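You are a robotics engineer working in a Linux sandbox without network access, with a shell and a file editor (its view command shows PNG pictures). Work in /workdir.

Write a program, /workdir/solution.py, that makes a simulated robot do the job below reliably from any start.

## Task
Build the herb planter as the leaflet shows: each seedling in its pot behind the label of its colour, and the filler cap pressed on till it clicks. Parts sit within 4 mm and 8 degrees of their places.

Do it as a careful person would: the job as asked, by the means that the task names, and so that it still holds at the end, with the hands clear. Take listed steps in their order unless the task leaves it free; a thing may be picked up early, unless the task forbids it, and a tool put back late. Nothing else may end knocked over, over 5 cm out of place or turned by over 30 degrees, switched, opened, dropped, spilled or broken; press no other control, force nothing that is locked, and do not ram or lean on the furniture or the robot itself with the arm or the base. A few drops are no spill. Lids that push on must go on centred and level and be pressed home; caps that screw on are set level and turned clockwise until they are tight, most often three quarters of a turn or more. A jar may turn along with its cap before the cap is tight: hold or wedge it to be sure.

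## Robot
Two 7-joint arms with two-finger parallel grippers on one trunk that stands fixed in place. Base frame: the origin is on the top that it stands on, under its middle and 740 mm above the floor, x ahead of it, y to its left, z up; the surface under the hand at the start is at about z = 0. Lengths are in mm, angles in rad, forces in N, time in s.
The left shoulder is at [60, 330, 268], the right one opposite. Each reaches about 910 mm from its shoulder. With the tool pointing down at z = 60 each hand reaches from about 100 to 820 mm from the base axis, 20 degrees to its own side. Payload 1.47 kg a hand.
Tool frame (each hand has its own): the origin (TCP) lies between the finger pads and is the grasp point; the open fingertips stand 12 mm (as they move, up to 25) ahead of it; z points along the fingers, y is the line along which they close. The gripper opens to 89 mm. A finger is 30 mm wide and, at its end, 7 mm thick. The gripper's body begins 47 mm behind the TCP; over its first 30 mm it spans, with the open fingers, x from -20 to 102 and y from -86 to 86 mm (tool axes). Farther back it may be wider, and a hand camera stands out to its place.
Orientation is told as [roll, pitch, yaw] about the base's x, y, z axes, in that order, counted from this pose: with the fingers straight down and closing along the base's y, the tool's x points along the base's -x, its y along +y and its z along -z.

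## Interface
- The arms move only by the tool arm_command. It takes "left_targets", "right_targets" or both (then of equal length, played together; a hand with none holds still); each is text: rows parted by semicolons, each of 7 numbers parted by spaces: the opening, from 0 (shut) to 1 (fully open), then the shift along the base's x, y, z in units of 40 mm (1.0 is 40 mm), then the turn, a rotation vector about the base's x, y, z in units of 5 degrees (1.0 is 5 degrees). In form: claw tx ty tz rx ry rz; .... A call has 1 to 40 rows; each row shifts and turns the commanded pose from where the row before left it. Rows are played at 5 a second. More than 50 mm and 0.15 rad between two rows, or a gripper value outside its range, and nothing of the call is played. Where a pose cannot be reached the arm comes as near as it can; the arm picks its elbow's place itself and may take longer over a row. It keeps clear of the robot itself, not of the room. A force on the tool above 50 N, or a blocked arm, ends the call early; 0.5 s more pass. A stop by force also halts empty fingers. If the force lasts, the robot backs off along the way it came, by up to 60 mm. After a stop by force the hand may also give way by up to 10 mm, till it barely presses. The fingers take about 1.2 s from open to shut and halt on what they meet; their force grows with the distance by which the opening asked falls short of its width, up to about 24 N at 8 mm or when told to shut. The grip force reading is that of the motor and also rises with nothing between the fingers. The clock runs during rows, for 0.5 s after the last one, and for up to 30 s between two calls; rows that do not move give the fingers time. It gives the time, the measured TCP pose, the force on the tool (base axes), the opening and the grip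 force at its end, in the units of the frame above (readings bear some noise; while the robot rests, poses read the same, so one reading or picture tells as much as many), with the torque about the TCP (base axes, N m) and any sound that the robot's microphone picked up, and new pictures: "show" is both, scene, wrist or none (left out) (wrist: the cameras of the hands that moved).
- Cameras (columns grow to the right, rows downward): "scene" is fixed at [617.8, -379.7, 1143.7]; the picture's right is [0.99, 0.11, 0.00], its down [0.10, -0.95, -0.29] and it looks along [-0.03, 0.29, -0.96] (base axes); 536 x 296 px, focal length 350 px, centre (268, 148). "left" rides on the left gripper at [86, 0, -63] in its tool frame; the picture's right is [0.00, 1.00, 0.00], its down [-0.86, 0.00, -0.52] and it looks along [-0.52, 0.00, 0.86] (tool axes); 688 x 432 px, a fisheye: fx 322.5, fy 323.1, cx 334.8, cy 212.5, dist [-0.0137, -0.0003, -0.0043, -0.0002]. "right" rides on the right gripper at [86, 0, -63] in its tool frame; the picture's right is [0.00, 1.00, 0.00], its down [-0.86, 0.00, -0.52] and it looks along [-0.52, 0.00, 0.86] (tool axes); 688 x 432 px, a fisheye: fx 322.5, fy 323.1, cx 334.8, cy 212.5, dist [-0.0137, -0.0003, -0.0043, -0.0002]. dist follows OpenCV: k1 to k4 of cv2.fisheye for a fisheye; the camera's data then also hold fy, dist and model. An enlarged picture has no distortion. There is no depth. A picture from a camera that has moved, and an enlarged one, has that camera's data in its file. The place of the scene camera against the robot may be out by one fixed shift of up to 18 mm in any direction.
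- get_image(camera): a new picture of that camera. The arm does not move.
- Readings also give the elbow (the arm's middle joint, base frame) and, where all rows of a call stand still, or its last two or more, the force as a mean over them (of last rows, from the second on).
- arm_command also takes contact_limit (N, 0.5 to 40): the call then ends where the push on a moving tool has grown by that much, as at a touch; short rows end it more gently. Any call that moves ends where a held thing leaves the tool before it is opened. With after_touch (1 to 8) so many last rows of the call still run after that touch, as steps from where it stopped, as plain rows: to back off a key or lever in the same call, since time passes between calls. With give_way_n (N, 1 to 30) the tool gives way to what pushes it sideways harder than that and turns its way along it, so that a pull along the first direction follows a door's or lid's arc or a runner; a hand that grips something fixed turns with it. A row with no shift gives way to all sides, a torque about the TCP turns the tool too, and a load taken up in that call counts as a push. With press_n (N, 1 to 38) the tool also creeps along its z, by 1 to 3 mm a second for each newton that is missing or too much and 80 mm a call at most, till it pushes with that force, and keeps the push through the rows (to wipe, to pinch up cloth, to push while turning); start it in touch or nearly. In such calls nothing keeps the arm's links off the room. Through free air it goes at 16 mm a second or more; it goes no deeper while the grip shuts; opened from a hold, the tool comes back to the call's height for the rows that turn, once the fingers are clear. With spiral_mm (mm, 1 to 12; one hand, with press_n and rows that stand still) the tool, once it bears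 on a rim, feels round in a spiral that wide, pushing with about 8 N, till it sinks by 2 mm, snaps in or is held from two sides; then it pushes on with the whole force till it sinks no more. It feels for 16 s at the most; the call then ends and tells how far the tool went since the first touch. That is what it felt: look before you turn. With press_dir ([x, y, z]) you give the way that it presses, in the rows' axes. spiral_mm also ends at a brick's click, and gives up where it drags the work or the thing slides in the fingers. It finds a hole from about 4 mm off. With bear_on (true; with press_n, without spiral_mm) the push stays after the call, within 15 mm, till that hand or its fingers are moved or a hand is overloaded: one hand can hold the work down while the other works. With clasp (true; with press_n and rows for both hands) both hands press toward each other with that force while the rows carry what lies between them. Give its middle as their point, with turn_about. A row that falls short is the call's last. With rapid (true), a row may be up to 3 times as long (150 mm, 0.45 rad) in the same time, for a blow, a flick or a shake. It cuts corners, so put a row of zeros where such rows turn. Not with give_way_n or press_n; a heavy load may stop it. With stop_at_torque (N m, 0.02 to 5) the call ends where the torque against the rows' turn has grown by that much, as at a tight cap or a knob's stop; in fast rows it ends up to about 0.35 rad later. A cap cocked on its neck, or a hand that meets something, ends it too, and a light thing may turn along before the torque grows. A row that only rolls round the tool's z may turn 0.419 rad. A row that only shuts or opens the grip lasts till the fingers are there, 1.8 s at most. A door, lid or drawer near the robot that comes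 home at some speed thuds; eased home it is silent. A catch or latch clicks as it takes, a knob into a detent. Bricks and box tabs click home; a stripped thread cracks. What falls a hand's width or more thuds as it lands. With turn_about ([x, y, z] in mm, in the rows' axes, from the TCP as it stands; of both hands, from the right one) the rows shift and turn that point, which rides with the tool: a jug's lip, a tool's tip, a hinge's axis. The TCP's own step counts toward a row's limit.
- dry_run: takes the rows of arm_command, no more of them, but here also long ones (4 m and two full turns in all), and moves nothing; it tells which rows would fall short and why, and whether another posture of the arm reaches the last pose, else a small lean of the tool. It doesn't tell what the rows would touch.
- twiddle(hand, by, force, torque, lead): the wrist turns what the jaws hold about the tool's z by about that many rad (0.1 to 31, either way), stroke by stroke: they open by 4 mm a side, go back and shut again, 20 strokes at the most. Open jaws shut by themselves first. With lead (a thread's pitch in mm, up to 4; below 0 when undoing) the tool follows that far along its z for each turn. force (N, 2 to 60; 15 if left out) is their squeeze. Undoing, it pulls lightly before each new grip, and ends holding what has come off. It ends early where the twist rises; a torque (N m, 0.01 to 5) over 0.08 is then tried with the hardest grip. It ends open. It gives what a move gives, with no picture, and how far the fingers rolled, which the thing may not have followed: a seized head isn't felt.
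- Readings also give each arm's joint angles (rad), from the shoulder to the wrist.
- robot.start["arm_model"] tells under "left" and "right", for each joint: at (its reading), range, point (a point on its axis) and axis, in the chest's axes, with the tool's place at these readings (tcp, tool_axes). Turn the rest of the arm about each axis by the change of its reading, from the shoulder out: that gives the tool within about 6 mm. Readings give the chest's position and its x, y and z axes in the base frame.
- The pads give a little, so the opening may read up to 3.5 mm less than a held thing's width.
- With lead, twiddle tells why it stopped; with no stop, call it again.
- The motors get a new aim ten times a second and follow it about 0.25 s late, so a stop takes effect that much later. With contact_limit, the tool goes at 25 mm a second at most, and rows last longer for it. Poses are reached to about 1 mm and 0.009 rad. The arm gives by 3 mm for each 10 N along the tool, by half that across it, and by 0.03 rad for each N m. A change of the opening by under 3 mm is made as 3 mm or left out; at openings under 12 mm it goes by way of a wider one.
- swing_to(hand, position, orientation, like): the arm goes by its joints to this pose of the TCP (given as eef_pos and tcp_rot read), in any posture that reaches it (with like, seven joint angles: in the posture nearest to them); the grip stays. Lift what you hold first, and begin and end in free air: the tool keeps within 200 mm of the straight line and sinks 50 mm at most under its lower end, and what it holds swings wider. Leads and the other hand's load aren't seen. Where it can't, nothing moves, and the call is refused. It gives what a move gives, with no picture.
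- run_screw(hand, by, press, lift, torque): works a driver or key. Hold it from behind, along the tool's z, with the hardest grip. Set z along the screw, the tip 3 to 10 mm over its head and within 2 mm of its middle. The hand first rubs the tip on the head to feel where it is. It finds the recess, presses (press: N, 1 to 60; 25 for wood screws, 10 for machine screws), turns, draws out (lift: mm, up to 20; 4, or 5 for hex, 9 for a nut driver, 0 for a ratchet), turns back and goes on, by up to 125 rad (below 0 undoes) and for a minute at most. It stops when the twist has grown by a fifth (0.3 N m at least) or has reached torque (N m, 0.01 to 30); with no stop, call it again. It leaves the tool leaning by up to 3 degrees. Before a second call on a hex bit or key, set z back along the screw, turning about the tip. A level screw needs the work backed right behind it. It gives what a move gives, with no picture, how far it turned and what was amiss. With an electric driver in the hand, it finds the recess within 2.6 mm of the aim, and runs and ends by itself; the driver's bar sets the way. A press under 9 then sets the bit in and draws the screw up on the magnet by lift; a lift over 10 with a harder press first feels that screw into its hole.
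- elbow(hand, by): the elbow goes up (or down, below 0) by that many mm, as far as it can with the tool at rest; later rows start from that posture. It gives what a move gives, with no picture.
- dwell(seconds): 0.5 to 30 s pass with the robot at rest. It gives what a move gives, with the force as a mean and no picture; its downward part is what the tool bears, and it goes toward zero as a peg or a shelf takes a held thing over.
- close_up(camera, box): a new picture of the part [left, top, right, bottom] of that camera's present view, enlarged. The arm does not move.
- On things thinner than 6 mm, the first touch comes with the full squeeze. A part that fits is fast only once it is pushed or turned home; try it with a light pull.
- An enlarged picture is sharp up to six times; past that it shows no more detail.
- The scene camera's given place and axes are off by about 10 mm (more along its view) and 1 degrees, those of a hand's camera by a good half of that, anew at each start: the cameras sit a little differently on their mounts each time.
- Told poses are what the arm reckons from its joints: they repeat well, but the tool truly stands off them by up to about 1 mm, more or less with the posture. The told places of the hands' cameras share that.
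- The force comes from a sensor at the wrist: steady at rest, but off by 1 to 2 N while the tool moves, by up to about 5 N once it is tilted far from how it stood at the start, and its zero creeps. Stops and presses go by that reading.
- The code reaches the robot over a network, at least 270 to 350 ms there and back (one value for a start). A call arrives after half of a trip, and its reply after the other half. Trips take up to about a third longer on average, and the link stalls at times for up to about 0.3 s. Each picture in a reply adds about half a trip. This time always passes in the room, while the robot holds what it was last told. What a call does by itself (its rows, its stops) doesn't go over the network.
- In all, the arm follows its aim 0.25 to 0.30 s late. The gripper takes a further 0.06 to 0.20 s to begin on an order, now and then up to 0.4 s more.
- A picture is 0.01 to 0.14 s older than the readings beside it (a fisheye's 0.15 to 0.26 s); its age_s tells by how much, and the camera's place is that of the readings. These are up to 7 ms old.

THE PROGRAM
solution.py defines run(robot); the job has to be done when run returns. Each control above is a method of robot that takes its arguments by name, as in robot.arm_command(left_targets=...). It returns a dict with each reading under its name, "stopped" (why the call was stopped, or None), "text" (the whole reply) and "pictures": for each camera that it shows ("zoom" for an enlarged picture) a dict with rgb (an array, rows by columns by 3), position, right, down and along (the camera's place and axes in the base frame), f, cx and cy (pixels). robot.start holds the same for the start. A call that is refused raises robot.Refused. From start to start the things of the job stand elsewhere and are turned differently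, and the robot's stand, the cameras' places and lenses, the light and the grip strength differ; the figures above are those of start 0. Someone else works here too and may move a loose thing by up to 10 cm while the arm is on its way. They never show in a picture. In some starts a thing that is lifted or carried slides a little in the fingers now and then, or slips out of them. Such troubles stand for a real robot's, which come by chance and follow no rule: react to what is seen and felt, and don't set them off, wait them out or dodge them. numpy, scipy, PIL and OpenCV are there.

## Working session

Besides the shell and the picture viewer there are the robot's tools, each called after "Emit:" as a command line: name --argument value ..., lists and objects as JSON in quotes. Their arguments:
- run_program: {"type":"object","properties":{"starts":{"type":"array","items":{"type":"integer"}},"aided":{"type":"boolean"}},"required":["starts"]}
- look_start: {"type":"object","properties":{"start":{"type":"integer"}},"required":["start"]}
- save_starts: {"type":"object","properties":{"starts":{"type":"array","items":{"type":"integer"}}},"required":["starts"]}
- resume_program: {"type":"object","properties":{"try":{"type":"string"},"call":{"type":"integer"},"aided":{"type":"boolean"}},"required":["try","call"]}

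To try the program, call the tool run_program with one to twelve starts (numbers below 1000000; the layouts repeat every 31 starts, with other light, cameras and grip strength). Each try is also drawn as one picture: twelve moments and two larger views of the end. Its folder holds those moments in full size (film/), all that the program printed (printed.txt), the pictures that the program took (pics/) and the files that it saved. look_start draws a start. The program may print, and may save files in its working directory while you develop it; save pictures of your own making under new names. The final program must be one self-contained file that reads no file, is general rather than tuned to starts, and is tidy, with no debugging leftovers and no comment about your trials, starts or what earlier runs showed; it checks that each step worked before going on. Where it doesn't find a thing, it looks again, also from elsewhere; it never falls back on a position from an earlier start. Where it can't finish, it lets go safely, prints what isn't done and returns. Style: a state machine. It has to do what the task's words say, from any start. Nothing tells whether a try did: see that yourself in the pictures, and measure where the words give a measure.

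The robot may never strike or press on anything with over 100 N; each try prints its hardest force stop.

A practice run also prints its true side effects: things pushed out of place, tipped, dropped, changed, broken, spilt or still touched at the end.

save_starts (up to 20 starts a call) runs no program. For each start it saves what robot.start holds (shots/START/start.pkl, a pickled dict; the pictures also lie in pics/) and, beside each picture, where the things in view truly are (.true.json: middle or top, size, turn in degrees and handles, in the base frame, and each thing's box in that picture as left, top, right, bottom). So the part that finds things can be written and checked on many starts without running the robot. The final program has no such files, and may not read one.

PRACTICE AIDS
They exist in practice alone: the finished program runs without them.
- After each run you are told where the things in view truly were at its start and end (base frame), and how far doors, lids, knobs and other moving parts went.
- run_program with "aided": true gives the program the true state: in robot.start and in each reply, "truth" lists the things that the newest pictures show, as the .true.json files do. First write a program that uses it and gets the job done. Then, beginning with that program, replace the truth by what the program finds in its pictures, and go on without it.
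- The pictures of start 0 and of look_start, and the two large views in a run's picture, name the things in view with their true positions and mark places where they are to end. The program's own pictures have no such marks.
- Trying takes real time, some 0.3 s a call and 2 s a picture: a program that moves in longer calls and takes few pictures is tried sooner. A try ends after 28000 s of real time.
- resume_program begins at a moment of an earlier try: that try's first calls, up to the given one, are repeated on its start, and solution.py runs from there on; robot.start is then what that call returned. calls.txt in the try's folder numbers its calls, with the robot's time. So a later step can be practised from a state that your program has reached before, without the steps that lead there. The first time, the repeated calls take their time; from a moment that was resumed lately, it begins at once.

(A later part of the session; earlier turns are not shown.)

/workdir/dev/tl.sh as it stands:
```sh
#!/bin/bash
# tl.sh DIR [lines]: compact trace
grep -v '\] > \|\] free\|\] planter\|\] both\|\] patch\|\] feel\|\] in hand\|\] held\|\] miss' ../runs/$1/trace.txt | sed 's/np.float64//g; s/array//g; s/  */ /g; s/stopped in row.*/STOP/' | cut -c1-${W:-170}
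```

Emit:
run_program --starts '[21,25,20,26,27,28,29,30]' --aided false

```text
start 21: the program ran to its end; ended at 1084 s after 507 calls; force stops 0; side effects: none; picture: runs/027_start21/film.png
truly, at the start (base frame, mm): glazed trough middle [430.0, -96.0, 35.0], turned 0.0 degrees; planter deck middle [430.0, 41.0, 32.0], turned 0.0 degrees; clay herb pot middle [225.0, 71.0, 30.0], turned 0.0 degrees; sweet basil seedling middle [620.0, -24.0, 44.0], turned 0.0 degrees; sweet basil label middle [692.0, -119.0, 31.0], turned 0.0 degrees; herb cloche middle [114.0, 183.0, 28.0], turned 174.0 degrees; clay herb pot middle [225.0, -24.0, 30.0], turned 0.0 degrees; red perilla seedling middle [620.0, -119.0, 44.0], turned 0.0 degrees; red perilla label middle [692.0, 71.0, 31.0], turned 0.0 degrees; herb cloche middle [115.0, -24.0, 50.0], turned 0.0 degrees; clay herb pot middle [225.0, -119.0, 30.0], turned 0.0 degrees; golden marjoram seedling middle [608.0, 82.0, 44.0], turned -37.0 degrees; golden marjoram label middle [692.0, -24.0, 31.0], turned 0.0 degrees; herb cloche middle [123.0, -213.0, 40.0], turned 23.0 degrees; water gauge middle [765.0, 26.0, 48.0], turned 0.0 degrees; filler cap middle [765.0, -74.0, 20.0], turned 0.0 degrees
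truly, at the end (base frame, mm): glazed trough middle [427.0, -280.0, 25.0], turned 1.0 degrees; planter deck middle [428.0, -280.0, 52.0], turned 1.0 degrees; clay herb pot middle [403.0, -266.0, 42.0], turned 0.0 degrees; sweet basil seedling middle [332.0, -267.0, 60.0], turned 2.0 degrees; sweet basil label middle [333.0, -317.0, 69.0], turned 1.0 degrees; herb cloche middle [475.0, -266.0, 88.0], turned -154.0 degrees; clay herb pot middle [333.0, -267.0, 42.0], turned 1.0 degrees; red perilla seedling middle [404.0, -267.0, 60.0], turned 0.0 degrees; red perilla label middle [403.0, -319.0, 69.0], turned 1.0 degrees; herb cloche middle [333.0, -268.0, 88.0], turned 1.0 degrees; clay herb pot middle [473.0, -267.0, 42.0], turned 2.0 degrees; golden marjoram seedling middle [473.0, -266.0, 60.0], turned -34.0 degrees; golden marjoram label middle [473.0, -318.0, 69.0], turned 1.0 degrees; herb cloche middle [404.0, -266.0, 88.0], turned 24.0 degrees; water gauge middle [532.0, -253.0, 58.0], turned 1.0 degrees; filler cap middle [532.0, -301.0, 62.0], turned -44.0 degrees
The herb planter is built.
calls 507 clock 1083.9 cpu 209

start 25: the program did not end by itself; ended at 205 s after 78 calls; force stops 0; side effects: none; picture: runs/027_start25/film.png
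truly, at the start (base frame, mm): glazed trough middle [430.0, -96.0, 35.0], turned 0.0 degrees; planter deck middle [430.0, 41.0, 32.0], turned 0.0 degrees; clay herb pot middle [225.0, 71.0, 30.0], turned 0.0 degrees; sweet basil seedling middle [638.0, -27.0, 44.0], turned -7.0 degrees; sweet basil label middle [692.0, -119.0, 31.0], turned 0.0 degrees; herb cloche middle [125.0, 186.0, 30.0], turned 134.0 degrees; clay herb pot middle [225.0, -24.0, 30.0], turned 0.0 degrees; red perilla seedling middle [620.0, -119.0, 44.0], turned 0.0 degrees; red perilla label middle [692.0, 71.0, 31.0], turned 0.0 degrees; herb cloche middle [38.0, 139.0, 44.0], turned 176.0 degrees; clay herb pot middle [225.0, -119.0, 30.0], turned 0.0 degrees; golden marjoram seedling middle [620.0, 71.0, 44.0], turned 0.0 degrees; golden marjoram label middle [692.0, -24.0, 31.0], turned 0.0 degrees; herb cloche middle [158.0, -218.0, 40.0], turned -20.0 degrees; water gauge middle [765.0, 26.0, 48.0], turned 0.0 degrees; filler cap middle [751.0, -69.0, 20.0], turned 71.0 degrees
truly, at the end (base frame, mm): glazed trough middle [430.0, -96.0, 35.0], turned 0.0 degrees; planter deck middle [430.0, 41.0, 32.0], turned 0.0 degrees; clay herb pot middle [225.0, 71.0, 30.0], turned 0.0 degrees; sweet basil seedling middle [638.0, -27.0, 44.0], turned -7.0 degrees; sweet basil label middle [692.0, -119.0, 31.0], turned 0.0 degrees; herb cloche middle [125.0, 186.0, 30.0], turned 134.0 degrees; clay herb pot middle [225.0, -24.0, 30.0], turned 0.0 degrees; red perilla seedling middle [620.0, -119.0, 44.0], turned 0.0 degrees; red perilla label middle [692.0, 71.0, 31.0], turned 0.0 degrees; herb cloche middle [38.0, 139.0, 44.0], turned 176.0 degrees; clay herb pot middle [225.0, -119.0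, 30.0], turned 0.0 degrees; golden marjoram seedling middle [620.0, 71.0, 44.0], turned 0.0 degrees; golden marjoram label middle [692.0, -24.0, 31.0], turned 0.0 degrees; herb cloche middle [158.0, -218.0, 40.0], turned -20.0 degrees; water gauge middle [765.0, 26.0, 48.0], turned 0.0 degrees; filler cap middle [751.0, -69.0, 20.0], turned 71.0 degrees

start 20: the program ran to its end; ended at 749 s after 399 calls; force stops 0; side effects: none; picture: runs/027_start20/film.png
truly, at the start (base frame, mm): glazed trough middle [426.0, -174.0, 34.0], turned 89.0 degrees; planter deck middle [430.0, 41.0, 32.0], turned 0.0 degrees; clay herb pot middle [225.0, 71.0, 30.0], turned 0.0 degrees; sweet basil seedling middle [620.0, -24.0, 44.0], turned 0.0 degrees; sweet basil label middle [692.0, -119.0, 31.0], turned 0.0 degrees; herb cloche middle [143.0, 65.0, 50.0], turned -124.0 degrees; clay herb pot middle [225.0, -24.0, 30.0], turned 0.0 degrees; red perilla seedling middle [620.0, -119.0, 44.0], turned 0.0 degrees; red perilla label middle [692.0, 71.0, 31.0], turned 0.0 degrees; herb cloche middle [115.0, -24.0, 50.0], turned 0.0 degrees; clay herb pot middle [225.0, -119.0, 30.0], turned 0.0 degrees; golden marjoram seedling middle [620.0, 71.0, 44.0], turned 0.0 degrees; golden marjoram label middle [692.0, -24.0, 31.0], turned 0.0 degrees; herb cloche middle [106.0, -210.0, 40.0], turned -172.0 degrees; water gauge middle [765.0, 26.0, 48.0], turned 0.0 degrees; filler cap middle [765.0, -74.0, 20.0], turned 0.0 degrees
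truly, at the end (base frame, mm): glazed trough middle [432.0, -272.0, 25.0], turned 0.0 degrees; planter deck middle [433.0, -272.0, 52.0], turned 0.0 degrees; clay herb pot middle [338.0, -258.0, 42.0], turned 0.0 degrees; sweet basil seedling middle [339.0, -258.0, 60.0], turned 0.0 degrees; sweet basil label middle [338.0, -309.0, 69.0], turned -1.0 degrees; herb cloche middle [339.0, -259.0, 88.0], turned -124.0 degrees; clay herb pot middle [409.0, -259.0, 42.0], turned 0.0 degrees; red perilla seedling middle [408.0, -259.0, 60.0], turned -1.0 degrees; red perilla label middle [408.0, -310.0, 69.0], turned 0.0 degrees; herb cloche middle [408.0, -259.0, 88.0], turned 0.0 degrees; clay herb pot middle [479.0, -259.0, 42.0], turned 0.0 degrees; golden marjoram seedling middle [479.0, -260.0, 60.0], turned 1.0 degrees; golden marjoram label middle [479.0, -310.0, 69.0], turned 0.0 degrees; herb cloche middle [480.0, -259.0, 88.0], turned -172.0 degrees; water gauge middle [538.0, -246.0, 58.0], turned 1.0 degrees; filler cap middle [537.0, -294.0, 62.0], turned -30.0 degrees
The herb planter is built.
calls 399 clock 748.4 cpu 85

start 26: the program ran to its end; ended at 802 s after 437 calls; force stops 0; side effects: none; picture: runs/027_start26/film.png
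truly, at the start (base frame, mm): glazed trough middle [379.0, -173.0, 34.0], turned -98.0 degrees; planter deck middle [430.0, 41.0, 32.0], turned 0.0 degrees; clay herb pot middle [225.0, 71.0, 30.0], turned 0.0 degrees; sweet basil seedling middle [620.0, -24.0, 44.0], turned 0.0 degrees; sweet basil label middle [692.0, -119.0, 31.0], turned 0.0 degrees; herb cloche middle [130.0, 151.0, 45.0], turned 171.0 degrees; clay herb pot middle [225.0, -24.0, 30.0], turned 0.0 degrees; red perilla seedling middle [620.0, -119.0, 44.0], turned 0.0 degrees; red perilla label middle [692.0, 71.0, 31.0], turned 0.0 degrees; herb cloche middle [126.0, 44.0, 50.0], turned -1.0 degrees; clay herb pot middle [225.0, -119.0, 30.0], turned 0.0 degrees; golden marjoram seedling middle [620.0, 71.0, 44.0], turned 0.0 degrees; golden marjoram label middle [692.0, -24.0, 31.0], turned 0.0 degrees; herb cloche middle [115.0, -119.0, 50.0], turned 0.0 degrees; water gauge middle [765.0, 26.0, 48.0], turned 0.0 degrees; filler cap middle [765.0, -74.0, 20.0], turned 0.0 degrees
truly, at the end (base frame, mm): glazed trough middle [439.0, -273.0, 25.0], turned 179.0 degrees; planter deck middle [440.0, -273.0, 52.0], turned -1.0 degrees; clay herb pot middle [346.0, -258.0, 42.0], turned -1.0 degrees; sweet basil seedling middle [346.0, -258.0, 60.0], turned -1.0 degrees; sweet basil label middle [345.0, -308.0, 69.0], turned -1.0 degrees; herb cloche middle [415.0, -260.0, 88.0], turned 158.0 degrees; clay herb pot middle [416.0, -260.0, 42.0], turned 1.0 degrees; red perilla seedling middle [416.0, -260.0, 60.0], turned 2.0 degrees; red perilla label middle [414.0, -310.0, 69.0], turned -1.0 degrees; herb cloche middle [347.0, -258.0, 88.0], turned -2.0 degrees; clay herb pot middle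 [485.0, -259.0, 42.0], turned -1.0 degrees; golden marjoram seedling middle [486.0, -260.0, 60.0], turned 0.0 degrees; golden marjoram label middle [485.0, -312.0, 69.0], turned -1.0 degrees; herb cloche middle [486.0, -259.0, 88.0], turned -1.0 degrees; water gauge middle [545.0, -249.0, 58.0], turned -1.0 degrees; filler cap middle [544.0, -296.0, 62.0], turned 44.0 degrees
The green seedling has slipped from the fingers.
The herb planter is built.
calls 437 clock 801.5 cpu 91

start 27: the program ran to its end; ended at 770 s after 400 calls; force stops 0; side effects: none; picture: runs/027_start27/film.png
truly, at the start (base frame, mm): glazed trough middle [416.0, -207.0, 32.0], turned 105.0 degrees; planter deck middle [430.0, 41.0, 32.0], turned 0.0 degrees; clay herb pot middle [225.0, 71.0, 30.0], turned 0.0 degrees; sweet basil seedling middle [608.0, -22.0, 44.0], turned 66.0 degrees; sweet basil label middle [692.0, -119.0, 31.0], turned 0.0 degrees; herb cloche middle [109.0, 56.0, 50.0], turned -130.0 degrees; clay herb pot middle [225.0, -24.0, 30.0], turned 0.0 degrees; red perilla seedling middle [620.0, -119.0, 44.0], turned 0.0 degrees; red perilla label middle [692.0, 71.0, 31.0], turned 0.0 degrees; herb cloche middle [158.0, 149.0, 40.0], turned -30.0 degrees; clay herb pot middle [225.0, -119.0, 30.0], turned 0.0 degrees; golden marjoram seedling middle [601.0, 71.0, 44.0], turned 69.0 degrees; golden marjoram label middle [692.0, -24.0, 31.0], turned 0.0 degrees; herb cloche middle [167.0, -200.0, 40.0], turned 100.0 degrees; water gauge middle [765.0, 26.0, 48.0], turned 0.0 degrees; filler cap middle [765.0, -74.0, 20.0], turned 0.0 degrees
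truly, at the end (base frame, mm): glazed trough middle [433.0, -279.0, 25.0], turned -180.0 degrees; planter deck middle [434.0, -279.0, 52.0], turned 0.0 degrees; clay herb pot middle [410.0, -266.0, 42.0], turned 0.0 degrees; sweet basil seedling middle [340.0, -265.0, 60.0], turned 68.0 degrees; sweet basil label middle [340.0, -317.0, 69.0], turned 0.0 degrees; herb cloche middle [411.0, -266.0, 88.0], turned -130.0 degrees; clay herb pot middle [340.0, -265.0, 42.0], turned 0.0 degrees; red perilla seedling middle [410.0, -266.0, 60.0], turned 2.0 degrees; red perilla label middle [409.0, -317.0, 69.0], turned 0.0 degrees; herb cloche middle [340.0, -265.0, 88.0], turned -30.0 degrees; clay herb pot middle [479.0, -265.0, 42.0], turned -10.0 degrees; golden marjoram seedling middle [479.0, -265.0, 60.0], turned 66.0 degrees; golden marjoram label middle [480.0, -317.0, 69.0], turned 0.0 degrees; herb cloche middle [480.0, -264.0, 88.0], turned 101.0 degrees; water gauge middle [538.0, -253.0, 58.0], turned 0.0 degrees; filler cap middle [538.0, -301.0, 62.0], turned -45.0 degrees
The herb planter is built.
calls 400 clock 770.2 cpu 84

start 28: the program ran to its end; ended at 905 s after 451 calls; force stops 1, the hardest at 50 N; side effects: none; picture: runs/027_start28/film.png
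truly, at the start (base frame, mm): glazed trough middle [430.0, -96.0, 35.0], turned 0.0 degrees; planter deck middle [430.0, 41.0, 32.0], turned 0.0 degrees; clay herb pot middle [225.0, 71.0, 30.0], turned 0.0 degrees; sweet basil seedling middle [610.0, -33.0, 44.0], turned 20.0 degrees; sweet basil label middle [692.0, -119.0, 31.0], turned 0.0 degrees; herb cloche middle [124.0, 103.0, 50.0], turned 32.0 degrees; clay herb pot middle [225.0, -24.0, 30.0], turned 0.0 degrees; red perilla seedling middle [620.0, -119.0, 44.0], turned 0.0 degrees; red perilla label middle [692.0, 71.0, 31.0], turned 0.0 degrees; herb cloche middle [115.0, -24.0, 50.0], turned 0.0 degrees; clay herb pot middle [225.0, -119.0, 30.0], turned 0.0 degrees; golden marjoram seedling middle [620.0, 71.0, 44.0], turned 0.0 degrees; golden marjoram label middle [692.0, -24.0, 31.0], turned 0.0 degrees; herb cloche middle [83.0, -213.0, 40.0], turned 67.0 degrees; water gauge middle [765.0, 26.0, 48.0], turned 0.0 degrees; filler cap middle [765.0, -74.0, 20.0], turned 0.0 degrees
truly, at the end (base frame, mm): glazed trough middle [433.0, -287.0, 25.0], turned 0.0 degrees; planter deck middle [434.0, -288.0, 52.0], turned 0.0 degrees; clay herb pot middle [410.0, -274.0, 42.0], turned 0.0 degrees; sweet basil seedling middle [340.0, -274.0, 60.0], turned 15.0 degrees; sweet basil label middle [340.0, -325.0, 69.0], turned 0.0 degrees; herb cloche middle [340.0, -273.0, 88.0], turned 33.0 degrees; clay herb pot middle [340.0, -273.0, 42.0], turned 0.0 degrees; red perilla seedling middle [409.0, -275.0, 60.0], turned 0.0 degrees; red perilla label middle [410.0, -326.0, 69.0], turned 0.0 degrees; herb cloche middle [411.0, -274.0, 88.0], turned 0.0 degrees; clay herb pot middle [480.0, -273.0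, 42.0], turned -4.0 degrees; golden marjoram seedling middle [479.0, -272.0, 60.0], turned -2.0 degrees; golden marjoram label middle [480.0, -323.0, 69.0], turned 0.0 degrees; herb cloche middle [480.0, -273.0, 88.0], turned 67.0 degrees; water gauge middle [538.0, -261.0, 58.0], turned 1.0 degrees; filler cap middle [538.0, -309.0, 62.0], turned -44.0 degrees
The trough has slipped from the fingers.
The herb planter is built.
calls 451 clock 905.2 cpu 93

start 29: the program ran to its end; ended at 783 s after 421 calls; force stops 0; side effects: none; picture: runs/027_start29/film.png
truly, at the start (base frame, mm): glazed trough middle [430.0, -96.0, 35.0], turned 0.0 degrees; planter deck middle [430.0, 41.0, 32.0], turned 0.0 degrees; clay herb pot middle [225.0, 71.0, 30.0], turned 0.0 degrees; sweet basil seedling middle [620.0, -24.0, 44.0], turned 0.0 degrees; sweet basil label middle [692.0, -119.0, 31.0], turned 0.0 degrees; herb cloche middle [196.0, 154.0, 45.0], turned 88.0 degrees; clay herb pot middle [225.0, -24.0, 30.0], turned 0.0 degrees; red perilla seedling middle [620.0, -119.0, 44.0], turned 0.0 degrees; red perilla label middle [692.0, 71.0, 31.0], turned 0.0 degrees; herb cloche middle [103.0, 73.0, 50.0], turned 82.0 degrees; clay herb pot middle [225.0, -119.0, 30.0], turned 0.0 degrees; golden marjoram seedling middle [620.0, 71.0, 44.0], turned 0.0 degrees; golden marjoram label middle [692.0, -24.0, 31.0], turned 0.0 degrees; herb cloche middle [119.0, -211.0, 40.0], turned -53.0 degrees; water gauge middle [765.0, 26.0, 48.0], turned 0.0 degrees; filler cap middle [765.0, -74.0, 20.0], turned 0.0 degrees
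truly, at the end (base frame, mm): glazed trough middle [425.0, -276.0, 25.0], turned 0.0 degrees; planter deck middle [426.0, -276.0, 52.0], turned 0.0 degrees; clay herb pot middle [331.0, -264.0, 42.0], turned 2.0 degrees; sweet basil seedling middle [332.0, -264.0, 60.0], turned 1.0 degrees; sweet basil label middle [331.0, -314.0, 69.0], turned 0.0 degrees; herb cloche middle [402.0, -262.0, 88.0], turned 87.0 degrees; clay herb pot middle [401.0, -262.0, 42.0], turned 0.0 degrees; red perilla seedling middle [400.0, -263.0, 60.0], turned 1.0 degrees; red perilla label middle [401.0, -312.0, 69.0], turned 0.0 degrees; herb cloche middle [331.0, -263.0, 88.0], turned 84.0 degrees; clay herb pot middle [471.0, -262.0, 42.0], turned 0.0 degrees; golden marjoram seedling middle [471.0, -263.0, 60.0], turned 0.0 degrees; golden marjoram label middle [471.0, -312.0, 69.0], turned 0.0 degrees; herb cloche middle [472.0, -262.0, 88.0], turned -53.0 degrees; water gauge middle [529.0, -250.0, 58.0], turned 0.0 degrees; filler cap middle [530.0, -298.0, 62.0], turned -15.0 degrees
The green seedling has slipped from the fingers.
The herb planter is built.
calls 421 clock 782.6 cpu 92

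start 30: the program ran to its end; ended at 822 s after 438 calls; force stops 0; side effects: none; picture: runs/027_start30/film.png
truly, at the start (base frame, mm): glazed trough middle [430.0, -96.0, 35.0], turned 0.0 degrees; planter deck middle [430.0, 41.0, 32.0], turned 0.0 degrees; clay herb pot middle [225.0, 71.0, 30.0], turned 0.0 degrees; sweet basil seedling middle [620.0, -24.0, 44.0], turned 0.0 degrees; sweet basil label middle [692.0, -119.0, 31.0], turned 0.0 degrees; herb cloche middle [96.0, 187.0, 28.0], turned -163.0 degrees; clay herb pot middle [225.0, -24.0, 30.0], turned 0.0 degrees; red perilla seedling middle [620.0, -119.0, 44.0], turned 0.0 degrees; red perilla label middle [692.0, 71.0, 31.0], turned 0.0 degrees; herb cloche middle [115.0, -24.0, 50.0], turned 0.0 degrees; clay herb pot middle [225.0, -119.0, 30.0], turned 0.0 degrees; golden marjoram seedling middle [620.0, 71.0, 44.0], turned 0.0 degrees; golden marjoram label middle [692.0, -24.0, 31.0], turned 0.0 degrees; herb cloche middle [115.0, -119.0, 50.0], turned 0.0 degrees; water gauge middle [765.0, 26.0, 48.0], turned 0.0 degrees; filler cap middle [783.0, -73.0, 20.0], turned 44.0 degrees
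truly, at the end (base frame, mm): glazed trough middle [427.0, -278.0, 25.0], turned 0.0 degrees; planter deck middle [428.0, -278.0, 52.0], turned 0.0 degrees; clay herb pot middle [334.0, -265.0, 42.0], turned 0.0 degrees; sweet basil seedling middle [334.0, -265.0, 60.0], turned -1.0 degrees; sweet basil label middle [333.0, -317.0, 69.0], turned 0.0 degrees; herb cloche middle [474.0, -264.0, 88.0], turned -131.0 degrees; clay herb pot middle [404.0, -264.0, 42.0], turned 0.0 degrees; red perilla seedling middle [403.0, -265.0, 60.0], turned 1.0 degrees; red perilla label middle [403.0, -315.0, 69.0], turned -1.0 degrees; herb cloche middle [334.0, -265.0, 88.0], turned 0.0 degrees; clay herb pot middle [474.0, -264.0, 42.0], turned -1.0 degrees; golden marjoram seedling middle [473.0, -264.0, 60.0], turned -3.0 degrees; golden marjoram label middle [474.0, -314.0, 69.0], turned 0.0 degrees; herb cloche middle [402.0, -263.0, 88.0], turned 0.0 degrees; water gauge middle [532.0, -252.0, 58.0], turned -1.0 degrees; filler cap middle [532.0, -300.0, 62.0], turned 71.0 degrees
The herb planter is built.
calls 438 clock 822.2 cpu 102
```

```bash
cd /workdir/runs/027_start25; ls -la; cat printed.txt | tail; tail -12 trace.txt | cut -c1-200; tail -5 calls.txt
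```

```text
total 2016
drwxr-xr-x  4 agent agent    4096 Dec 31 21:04 .
drwxr-xr-x 71 agent agent    4096 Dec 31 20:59 ..
-rw-r--r--  1 agent agent    1597 Jan  1  1970 calls.txt
drwxr-xr-x  2 agent agent    4096 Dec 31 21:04 film
-rw-r--r--  1 agent agent 1925528 Jan  1  1970 film.png
drwxr-xr-x  2 agent agent    4096 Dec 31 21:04 pics
-rw-r--r--  1 agent agent       0 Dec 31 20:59 printed.txt
-rw-r--r--  1 agent agent  107348 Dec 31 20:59 solution.py
-rw-r--r--  1 agent agent    2387 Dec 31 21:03 trace.txt
[ 50  125s p14] patch cloche [ 406 -126   46] 0.89
[ 50  125s p14] search cloche 1 3 []
[ 59  155s p17] patch cloche [ 526 -127   61] 1.2
[ 59  155s p17] patch cloche [ 532 -118   70] 1.2
[ 59  155s p17] patch cloche [ 541 -127   61] 1.2
[ 59  155s p17] patch cloche [ 547 -118   70] 1.2
[ 59  155s p17] search cloche 1 3 []
[ 68  179s p20] patch cloche [ 525 -110   37] 1.2
[ 68  179s p20] patch cloche [ 525 -104   52] 1.2
[ 68  179s p20] patch cloche [ 525 -104   67] 1.2
[ 68  179s p20] patch cloche [534 -98  76] 1.2
[ 68  179s p20] search cloche 1 3 []
74 196.6 s arm_command
75 196.9 s get_image
76 197.6 s dry_run
77 203.9 s arm_command
78 204.3 s get_image
```

```bash
cd /workdir/dev; W=220 ./tl.sh 027_start28 | awk '{n=substr($0,2,4)+0} n>=41&&n<=125' | grep -v "search.* 11 " | head -50; grep -n "force on the tool" ../runs/027_start28/trace.txt | grep -v "changed by" | cut -c1-300
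```

```text
[ 41 80s p11] calibration views [0.7 0.56 0.7 0.73 0.74 0.69 0.7 0.69 0.68 0.74 0.77] 9
[ 41 80s p11] calibrated (430.4 40.9 21.8) r(0.3 0.0 0.0) 0.71 mount (0.2 -2.6 9.0) r(-0.4 -0.5 -0.1) [1. 1. 1.] mat (434.0 -285.5 0.0) r(0.0 0.0 0.0)
[ 41 80s p11] board (431.0 -24.4 -0.1) r(-0.0 0.0 -0.0) 0.56
[ 42 80s p11] plan trough [430. -96. 34.] cost 0.0 w 11 take (430.5 -146.7 43.0) r(-0.1 -0.1 -180.0) leave (434.0 -336.0 33.1) r(0.0 0.0 180.0) 4
[ 45 110s p12] look (433.4 -97.5 11.2) r(1.4 -0.1 -180.0) E0.82 C0.97 
[ 47 112s p13] look (431.9 -97.0 10.2) r(0.3 -0.1 179.9) E0.81 C0.97 
[ 49 119s p13] descend 54.4 left 1.1 F [ 0.2 0.2 -0.3] None
[ 51 122s p13] shut 10.9 27.7 F [ 3.1 0.7 -0.2] off [0.09 1.13 1.95]
[ 54 125s p15] still E0.39 C0.84
[ 55 128s p15] travel [ 434.11 -336.75 52.01] top 77.37376945582321 off 145.54583413318846 STOP
[ 57 130s p16] The trough has slipped from the fingers.
[ 67 148s p19] search trough 1 3 [(([ 430., -145., 34.]), 0, (0.74))]
[ 68 148s p19] plan trough [ 430. -145. 34.] cost 0.0 w 11 take (430.4 -195.9 43.0) r(-0.1 0.1 -179.6) leave (434.0 -336.0 33.1) r(0.0 0.0 180.0) 4
[ 71 161s p20] look (430.5 -145.8 9.9) r(-0.1 0.2 0.4) E0.83 C0.97 
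[ 73 164s p21] look (430.7 -145.8 10.1) r(0.1 0.1 0.3) E0.83 C0.96 
[ 75 170s p21] descend 53.9 left -0.4 F [ 0. 0.2 -0.3] None
[ 76 172s p21] shut 11.2 28.0 F [-0.4 2.5 -0.1] off [-0.46 0.85 -0.5 ]
[ 79 175s p23] still E0.25 C0.87
[ 82 182s p24] still E0.76 C0.95
[ 84 184s p25] still E0.78 C0.94
[ 86 189s p25] descend 10.9 left 6.3 F [ -0.1 0.5 -12.4] STOP
[ 86 189s p25] insert (0, 0) early 0.0 short 0.3
[ 89 193s p26] check trough (0.1 -2.4 -0.2) r(-0.0 0.1 0.2) off 2.4 E0.82 C0.96 
[ 90 193s p26] plan deck [430. 41. 32.] cost 0.1 w 28 take (440.4 54.8 41.9) r(-0.0 0.3 -90.0) leave (444.1 -273.8 61.8) r(-0.1 -0.0 -89.8) 2
[ 92 200s p27] look (430.3 40.6 21.4) r(-0.0 -0.0 0.0) E0.70 C0.93 
[ 94 202s p28] look (430.4 40.5 21.7) r(-0.0 -0.1 0.0) E0.81 C0.87 
[ 96 208s p28] descend 34.8 left -0.6 F [-0.2 0.5 0. ] None
[ 97 210s p28] shut 27.7 22.4 F [-0.6 -0.5 1.5] off [-0.12 0.31 -0.23]
[100 212s p30] still E0.76 C0.77
[103 218s p31] still E0.76 C0.84
[105 221s p32] still E0.76 C0.85
[107 230s p32] descend 14.3 left 2.3 F [-0.4 0.2 -1. ] STOP
[107 230s p32] insert (0, 0) early 0.0 short -0.2
[110 234s p33] check deck (1.2 0.3 -0.3) r(-0.1 0.1 -0.1) off 1.3 E0.80 C0.93 
[111 234s p33] plan pot [225. -24. 29.] cost 0.3 w 49 take (225.4 -24.4 60.9) r(0.3 0.0 -135.0) leave (339.4 -274.0 72.9) r(-0.1 0.0 -134.7) 157
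[113 241s p34] look (225.3 -24.6 9.6) r(0.0 -0.0 -0.0) E0.74 C0.96 
[115 244s p35] look (225.4 -24.4 9.4) r(0.1 -0.0 -0.0) E0.74 C0.86 
[117 249s p35] descend 22.6 left 0.0 F [ 0.1 0.3 -0.3] None
[118 251s p35] shut 48.8 22.7 F [0. 0.3 0. ] off [-0.84 -0.07 0.25]
[121 253s p37] still E0.72 C0.80
[123 258s p38] still E0.71 C0.86
[125 260s p39] still E0.70 C0.81
38:[ 55  128s p15] travel [ 434.11 -336.75   52.01] top 77.37376945582321 off 145.54583413318846 stopped in row 6 (right hand): the force on the tool passed its limit at 50 N (the readings are from after the stop); the commanded pose is now the measured one
```

```bash
cd /workdir/dev; ls; wc -l src/*; cat src/50_room.py
```

```text
a1.py
a2.py
a3.py
a4.py
a5.py
a6.py
ba.py
cam0.py
d1.py
d2.py
d3.py
d4.py
d5.py
d6.py
d7.py
d8.py
d9.py
deck11.pkl
drops.py
e1.py
e2.py
e3.py
e4.py
ed.py
fit0.py
harness.py
held.py
kin0.py
lib0.py
lint.py
logs.py
mk.sh
mkresume.py
mont.py
off.py
slips.py
sm.sh
sol.py
src
src_v1
src_v2
src_v3
src_v4
t1.py
t10.py
t11.py
t12.py
t13.py
t14.py
t15.py
t16.py
t2.py
t20.py
t21.py
t22.py
t23.py
t24.py
t25.py
t3.py
t30.py
t31.py
t32.py
t33.py
t34.py
t35.py
t4.py
t5.py
t6.py
t7.py
t8.py
t9.py
tl.sh
tr.sh
x_probe.py
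    71 src/10_geometry.py
   142 src/20_arm.py
   108 src/30_shapes.py
   202 src/35_parts.py
   304 src/40_view.py
   340 src/50_room.py
   153 src/60_plan.py
   619 src/70_job.py
  1939 total

# ---------------------------------------------------------------------------------------------------- the room

MAP_CORNER, MAP_SIZE = np.array([-100, -560]), (1050, 1000)  # the area within the arms' reach, in cells of 1 mm
OFF_TABLE, BOARD_TOP, TALL = -50.0, 10.0, 330.0
BOARD = (734, 288, BOARD_TOP)
BOARD_FROM_MAT, EDGE_FROM_MAT = 255, 122  # from the mat's middle to that of the board, and to the table's edge


class Heights:
    """How high things stand over each place of the table."""

    def __init__(self, grid):
        self.grid = grid

    @staticmethod
    def cells(points):
        index = np.clip(points[..., :2] - MAP_CORNER, 0, np.array(MAP_SIZE) - 1).astype(int)
        return index[..., 0], index[..., 1]

    def grown(self, margin):
        disc = cv2.getStructuringElement(cv2.MORPH_ELLIPSE, (2 * margin + 1,) * 2)
        return Heights(cv2.dilate(self.grid, disc))

    def gaps(self, points):
        """How far each point is above what stands under it."""
        return points[..., 2] - self.grid[self.cells(points)]


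@dataclass(eq=False)
class Part:
    kind: Kind
    pose: np.ndarray
    score: float = 1.0
    placed: bool = False

    @property
    def middle(self):
        return carried(self.pose, self.kind.shape.middle)[0]

    @property
    def lowest(self):
        return carried(self.pose, self.kind.shape.bulk(3000))[:, 2].min()

    def overlaps(self, other):
        return norm(self.middle - other.middle) < 0.7 * self.kind.shape.size[:2].max()

    def may_rest_on(self, heights, most_sunk=0.2, play=(-7, 30)):
        """Whether the part neither hangs in the air nor is sunk into other things."""
        gaps = heights.gaps(carried(self.pose, self.kind.shape.bulk(300)))
        return gaps.min() < play[1] and (gaps < play[0]).mean() < most_sunk

    def covers(self, view, pixel):
        """Whether the part shows its colour at this pixel."""
        hull = view.hull(carried(self.pose, self.kind.shape.skin[self.kind.mark]))
        return cv2.pointPolygonTest(hull, pixel.tolist(), True) > -3


def beside_fingers(view, points):
    return view.read(view.clear, view.project(points)) > 0


def in_the_open(view, points):
    return view.read(view.beyond_load, view.project(points)) > 0


class Room:
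    """What the pictures have shown of the table and the parts on it."""

    def __init__(self, arm, idle_arm):
        self.parts, self.idle_arm = [], idle_arm.shoulder[:2]
        self.lost = []      # parts that were not where the map had them
        self.phantoms = []  # those of them that may never have been there
        self.fixed = np.zeros(MAP_SIZE, np.float32)
        for place, radius in (((0, 0), 45), (arm.shoulder[:2], 55), (self.idle_arm, 55)):
            self.mark(place, radius, TALL)

    def mark(self, place, radius, height):
        """Notes something round that stays where it is."""
        cv2.circle(self.fixed, tuple(int(c) for c in (place - MAP_CORNER)[::-1]), radius, height, -1)

    def of_kind(self, kind):
        return [part for part in self.parts if part.kind is kind]

    def loose(self, kind):
        return [part for part in self.of_kind(kind) if not part.placed]

    def heights(self, without=None):
        grid = self.fixed.copy()
        for part in self.parts:
            if part is not without:
                points = carried(part.pose, part.kind.shape.surface[:, :3])
                np.maximum.at(grid, Heights.cells(points), points[:, 2].astype(np.float32))
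        return Heights(grid)

    def sight(self, without=None):
        """A test of which points a view can show, with the other parts standing in the way."""
        heights, steps = self.heights(without), np.arange(2.0, 130, 2.5)[:, None]

        def visible(view, points):
            rays = (view.eye - points) / norm(view.eye - points, axis=1, keepdims=True)
            marched = points[:, None] + rays[:, None] * steps
            hidden = (heights.gaps(marched) < -1) & (heights.grid[Heights.cells(marched)] > 0)
            return in_the_open(view, points) & ~hidden.any(axis=1)

        return visible

    @staticmethod
    def ground_picture(views, measure, cell, height=0):
        """The mean over the views of some measure of their pixels, laid on a level plane."""
        x, y = np.indices(np.array(MAP_SIZE) // cell) * cell + MAP_CORNER[:, None, None]
        ground, total, weights = np.dstack([x, y, 0 * x + height]), 0, 1e-6
        for view in views:
            pixels = view.project(ground)
            weight = view.read(view.clear, pixels) * np.maximum(view.eye[2] / norm(ground - view.eye, axis=2) - 0.4, 0)
            total, weights = total + weight * view.read(measure(view), pixels), weights + weight
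        return total / weights

    def find_deck(self, shape, views, height, tilts, cell=3):
        """The best match for the deck, tried both ways round where its bright plate fits the table's picture best."""
        bright = self.ground_picture(views, lambda view: view.rgb.min(axis=2), cell, height + DECK_TOP)
        plate = np.pad(shape.cells[2:-2:cell, 2:-2:cell, 4] > 0, 4).astype(np.float32)
        side, guesses, visible = int(norm(bright.shape)), [], self.sight()
        grain = np.random.default_rng(0).normal(0, 8, (side, side))  # keeps blank areas from matching
        for yaw in range(0, 360, 5):
            corner = shift(*MAP_CORNER + np.array(MAP_SIZE) / 2) @ spin(z=yaw) @ shift(*[-side * cell / 2] * 2)
            offset = (corner[:2, 3] - MAP_CORNER) / cell
            turned = affine_transform(bright, corner[:2, :2], offset, (side, side), order=1)
            likeness = cv2.matchTemplate((turned + grain).astype(np.float32), plate, cv2.TM_CCOEFF_NORMED)
            index = np.unravel_index(likeness.argmax(), likeness.shape)
            guesses.append((likeness.max(), corner @ shift(*(index + np.array(plate.shape) / 2) * cell, height)))
        pose = max(guesses, key=lambda guess: guess[0])[1]
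        seen_in = best_views(shape, pose, views, visible, count=2)
        return max((fit(shape, pose @ spin(z=turn) @ spin(x=tilt), (6, 6, 8, 4, 3, 3), [view], visible)
                    for turn, tilt, view in product((0, 180), tilts, seen_in)), key=lambda match: match.edges)

    def find_mat(self, views, cell=3):
        """The pose of the green work mat, or None."""
        mask = (self.ground_picture(views, lambda view: view.colours['mat'], cell) > 0.5).astype(np.uint8)
        cells = np.argwhere(cv2.morphologyEx(mask, cv2.MORPH_OPEN, np.ones((9, 9), np.uint8)))
        if len(cells) * cell ** 2 < 150 ** 2:
            return None
        middle, sides, yaw = cv2.minAreaRect((cells * cell + MAP_CORNER).astype(np.float32))
        return shift(*middle) @ spin(z=(yaw + 90 * (sides[0] < sides[1]) + 90) % 180 - 90)

    def find_stand(self, views, mat, cell=5):
        """Marks large pale things, such as the leaflet's stand, as tall; wood and board are warmer in colour."""
        def paleness(view):
            balanced = cv2.GaussianBlur(view.rgb, (0, 0), 1.5) * view.arm.white_balance
            return 1 - (balanced[..., 0] - balanced[..., 2]) / np.maximum(balanced.max(axis=2), 1)

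        mask = (self.ground_picture(views, paleness, cell) > 0.885).astype(np.uint8)
        mask = cv2.morphologyEx(mask, cv2.MORPH_OPEN, np.ones((3, 3), np.uint8))
        known = [mat[:2, 3]] + [part.middle[:2] for part in self.parts]
        for contour in cv2.findContours(mask, cv2.RETR_EXTERNAL, cv2.CHAIN_APPROX_SIMPLE)[0]:
            hull = cv2.convexHull(contour) * cell
            outside = [cv2.pointPolygonTest(hull, (place - MAP_CORNER)[::-1].tolist(), False) < 0 for place in known]
            if cv2.contourArea(hull) > 200 ** 2 and all(outside):
                cv2.fillConvexPoly(self.fixed, hull, TALL)

    def find_board(self, views, mat, deck):
        """Marks the board, which lies beside the mat and under the deck, and the table's edge beyond the mat."""
        shape = Shape(*BOARD).block('plain', *BOARD[:2], 0, BOARD_TOP, edges=('top',))
        side = np.sign((inv(mat) @ deck)[1, 3])
        match = fit(shape, mat @ shift(y=side * BOARD_FROM_MAT), (15, 10, 0.1, 0.02, 0.02, 1.5), views, in_the_open)
        note('board', pr(match.pose), round(match.edges, 2))
        cells = np.moveaxis(np.indices((*MAP_SIZE, 1)), 0, -1)[:, :, 0] + (*MAP_CORNER, 0)
        on_board = (abs(carried(inv(match.pose), cells)) < shape.size / 2).all(axis=2)
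        self.fixed[on_board] = np.maximum(self.fixed[on_board], BOARD_TOP)
        self.fixed[(-side * carried(inv(mat), cells)[..., 1] > EDGE_FROM_MAT) & (self.fixed == 0)] = OFF_TABLE

    def over_deck(self, spot):
        """The deck, if this spot is on it or close beside it."""
        for part in self.parts:
            if part.kind.name == 'deck' and (abs(carried(inv(part.pose), [spot])[0, :2]) < (190, 110)).all():
                return part
        return None

    def strange(self, view, colour):
        """A mask of the pixels that show this colour where no part of the map should."""
        rows, columns = np.array(view.rgb.shape[:2]) // 3 + 1
        nearest = np.full((rows, columns), 9999)  # twice the distance of what is seen there, odd if of another colour
        for part in self.parts if any(colour in part.kind.shape.skin for part in self.parts) else ():
            surface = part.kind.shape.surface[:int(200 * part.kind.shape.size[0])]
            surface = surface[surface[:, 3] >= OPAQUE]
            points = carried(part.pose, surface[:, :3])
            column, row = np.clip(view.project(points) / 3, 0, (columns - 1, rows - 1)).astype(int).T
            depth = norm(points - view.eye, axis=1).astype(int)
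            np.minimum.at(nearest, (row, column), 2 * depth + (surface[:, 3] != MATERIALS.index(colour)))
        known = np.kron(nearest % 2 == 0, np.ones((3, 3), np.uint8))[:view.rgb.shape[0], :view.rgb.shape[1]]
        return (view.colours[colour] > 0.5) * view.beyond_load * (1 - cv2.dilate(known, np.ones((5, 5), np.uint8)))

    def resting(self, kind, view, pixel, area):
        """Guesses for a part that shows as this patch of its colour, and rests flat on table, board or deck."""
        deck, mark = self.over_deck(view.point_at(pixel, 40)), kind.shape.skin[kind.mark]
        supports = [BOARD_TOP / 2] + ([deck.pose[2, 3] + DECK_TOP] if deck else [])
        for support, rest in product(supports, kind.rests):
            anchor = carried(rest.pose, mark - (0, 0, rest.bias)).mean(axis=0)
            pose = shift(*view.point_at(pixel, support + anchor[2]) - anchor) @ rest.pose
            if 0.2 < area / (cv2.contourArea(view.hull(carried(pose, mark))) + 1) < 2.0:
                yield replace(rest, pose=pose)

    def leaning(self, kind, views, around, cell=3):
        """For the places in free space where the views agree best on the kind's colour: guesses at all slants."""
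        grid = np.moveaxis(np.mgrid[-150:150:cell, -150:150:cell, 1:140:cell], 0, -1) + around * (1, 1, 0)
        heights, visible, mark = self.heights(), self.sight(), kind.shape.skin[kind.mark]
        shown = np.array([view.read(view.colours[kind.mark], view.project(grid)) for view in views])
        likely = ((shown > 0.5).sum(axis=0) > 1) & (heights.grown(2).gaps(grid) > 1)
        votes, size = np.zeros(likely.shape), np.ptp(mark, axis=0).max()
        votes[likely] = sum(visible(view, grid[likely]) * (s[likely] - 0.6) for view, s in zip(views, shown))
        votes = gaussian_filter(np.maximum(votes, 0), size / cell / 4, mode='constant')
        for _ in range(4):
            if votes.max() > 0.03:
                place = grid.reshape(-1, 3)[votes.argmax()]
                note('patch', kind.name, place, round(votes.max(), 2))
                votes[norm(grid - place, axis=-1) < size] = 0
                guesses = [replace(rest, pose=shift(*place - carried(rest.pose, mark).mean(axis=0)) @ rest.pose)
                           for rest in kind.slants]
                yield [guess for guess in guesses if Part(kind, guess.pose).may_rest_on(heights)]

    @staticmethod
    def identify(kind, guesses, sifting, views, visible):
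        """The part that fits best, beginning at these guesses. They are first sifted in a few of the views."""
        sifted, best = [], Match(np.eye(4))
        for guess in guesses:
            edges, colours = agreement(outlines_of(kind.shape, guess.pose, sifting, in_the_open), guess.pose, 1)
            sifted.append((edges + colours / 2 - 3 * guess.doubt, guess))
        for rank, (promise, guess) in enumerate(sorted(sifted, key=lambda entry: -entry[0])[:2 + 2 * len(sifting)]):
            if promise < 0.08 or (rank >= len(sifting) and best.score < 0.2):
                break
            seen_in = best_views(kind.shape, guess.pose, views, visible, sifting[0])
            match = fit(kind.shape, guess.pose, guess.spread, seen_in, visible, trusted=False)
            best = max(best, replace(match, doubt=guess.doubt), key=lambda m: m.score)
        return Part(kind, best.pose, best.score) if best.telling else None

    def sightings(self, kind, views, wanted, around=None):
        """The parts of this kind that these views show and the map lacks; round a given spot, also leaning ones."""
        visible, heights, found = self.sight(), self.heights(), []

        def sure(score):
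            return [part for part in found if part.score > score]

        def consider(guesses, sifting):
            part = self.identify(kind, guesses, sifting, views, visible)
            if part and self.has_room_for(part, heights) and not any(map(part.overlaps, sure(part.score))):
                found[:] = [other for other in found if not other.overlaps(part)] + [part]

        for view in views:
            for pixel, area in blobs(self.strange(view, kind.mark)):
                spot = view.point_at(pixel, 30)[:2] - MAP_CORNER
                within = (spot > 90).all() and (spot < np.array(MAP_SIZE) - 50).all()
                if within and len(sure(SURE)) < wanted and not any(part.covers(view, pixel) for part in sure(SURE)):
                    consider(self.resting(kind, view, pixel, area), [view])
        for guesses in () if around is None else self.leaning(kind, views, around):
            if len(sure(SURE + 0.05)) < wanted:
                consider(guesses, views[:3])
        note('search', kind.name, wanted, len(views), [(p.middle.round(), round(tilt_of(p.pose)), round(p.score, 2)) for p in found])
        return sorted(found, key=lambda part: -part.score)[:wanted]

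    def missing(self, kind):
        return kind.count - len(self.of_kind(kind))

    def search(self, kind, views, around=None):
        """Adds to the map the parts of this kind that it lacks and that these views show."""
        if self.missing(kind) and kind.name == 'deck':
            ways = [(18, (0,))] + [(height, range(-24, 25, 12)) for height in (25, 45) if around is not None]
            match = max((self.find_deck(kind.shape, views, *way) for way in ways), key=lambda m: m.edges)
            note('deck', pr(match.pose), round(match.edges, 2))
            self.parts += [Part(kind, match.pose)] * int(match.edges > 0.5)
        elif self.missing(kind):
            self.parts += self.sightings(kind, views, self.missing(kind), around)

    def strike_off(self, part):
        """Takes a part off the map, to be looked for anew. If it was never seen plainly, it may have been nothing."""
        self.parts.remove(part)
        self.lost.append(part)
        if part.score < SURE:
            self.phantoms.append(part)

    def has_room_for(self, part, heights):
        """Whether a part may truly be where it seems to be."""
        others = self.parts if part.score > SURE else self.parts + self.phantoms
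        taken = any(other.kind is part.kind and other.overlaps(part) for other in others)
        plausible = part.may_rest_on(heights, 0.5 if part.score > SURE else 0.2)
        return plausible and not taken and self.fixed[Heights.cells(part.middle)] < TALL

    def measure(self, part, views, spread, guess=None):
        return fit(part.kind.shape, part.pose if guess is None else guess, spread, views, self.sight(without=part))

    def locate(self, part, views):
        """Measures a loose part. A small one that seems to rest on table or board is taken to rest just so."""
        free, flats, kind = self.measure(part, views, (2.5, 2.5, 2, 2.5, 2.5, 2)), [], part.kind
        ground, sight = Heights(np.minimum(self.fixed, BOARD_TOP)), part.middle - views[-1].eye
        near = [pose for pose in (part.pose, free.pose)
                if kind.shape.size[0] < 100 and norm(turn_between(pose, kind.settled(pose))) < 8]
        for pose, height in product(near[:1], (0, BOARD_TOP)):
            flat = shift(z=height) @ kind.settled(pose)
            step = carried(flat - pose, kind.shape.middle)[0, 2]
            flat = shift(*sight[:2] * step / sight[2]) @ flat
            if abs(step) < 14 and Part(kind, flat).may_rest_on(ground, 0.04, (-3, 3)):
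                flats.append(self.measure(part, views, (2.5, 2.5, 0.4, 0.1, 0.1, 2), flat))
                flats[-1].doubt += 0.008 * max(0, abs(step) - 2)
        sunk = -np.percentile(ground.gaps(carried(free.pose, kind.shape.bulk(300))), 3)
        free.pose = shift(*sight * np.clip(sunk, 0, 5) / sight[2]) @ free.pose
        flat = max(flats, key=lambda match: match.score, default=free)
        note('free', pr(free.pose), round(free.score, 2), 'flat', [(round(m.pose[2, 3]), round(m.score, 2)) for m in flats])
        return flat if flat.score > free.score - (0.14 if flat.edges > 0.5 else 0.08) else free

    def move(self, part, pose):
        """Updates a part's pose; the parts of the planter move together."""
        change = pose @ inv(part.pose)
        for other in self.parts:
            if other is part or (part.placed and other.placed):
                other.pose = change @ other.pose

    def refresh(self, view, but=None):
        """Looks anew for the loose parts that this view should show, but doesn't."""
        for part in [part for part in self.parts if not part.placed and part is not but]:
            outline = Outline(view, part.kind.shape, part.pose, in_the_open)
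            if outline.share < 0.7 or outline.scale < 0.8 or self.shows(outline, part):
                continue
            outline = Outline(view, part.kind.shape, part.pose, self.sight(without=part))
            if outline.share > 0.7 and part.kind.mark in outline.skin and not self.shows(outline, part):
                note('gone', part.kind.name, part.middle.round(), outline.edge_score(part.pose, 1), outline.colour_score(part.pose))
                self.strike_off(part)
                self.search(part.kind, [view])

    @staticmethod
    def shows(outline, part):
        return outline.edge_score(part.pose, 1) + outline.colour_score(part.pose) > 0.5


def best_views(shape, pose, views, visible, first=None, count=3):
    """The few views that show most of a shape at this pose."""
    def worth(view):
        points = carried(pose, shape.bulk(60) + (0, 0, 1))
        return np.inf if view is first else visible(view, points).mean() ** 2 * view.scale_at(points[0])

    return sorted(views, key=worth, reverse=True)[:count]
```

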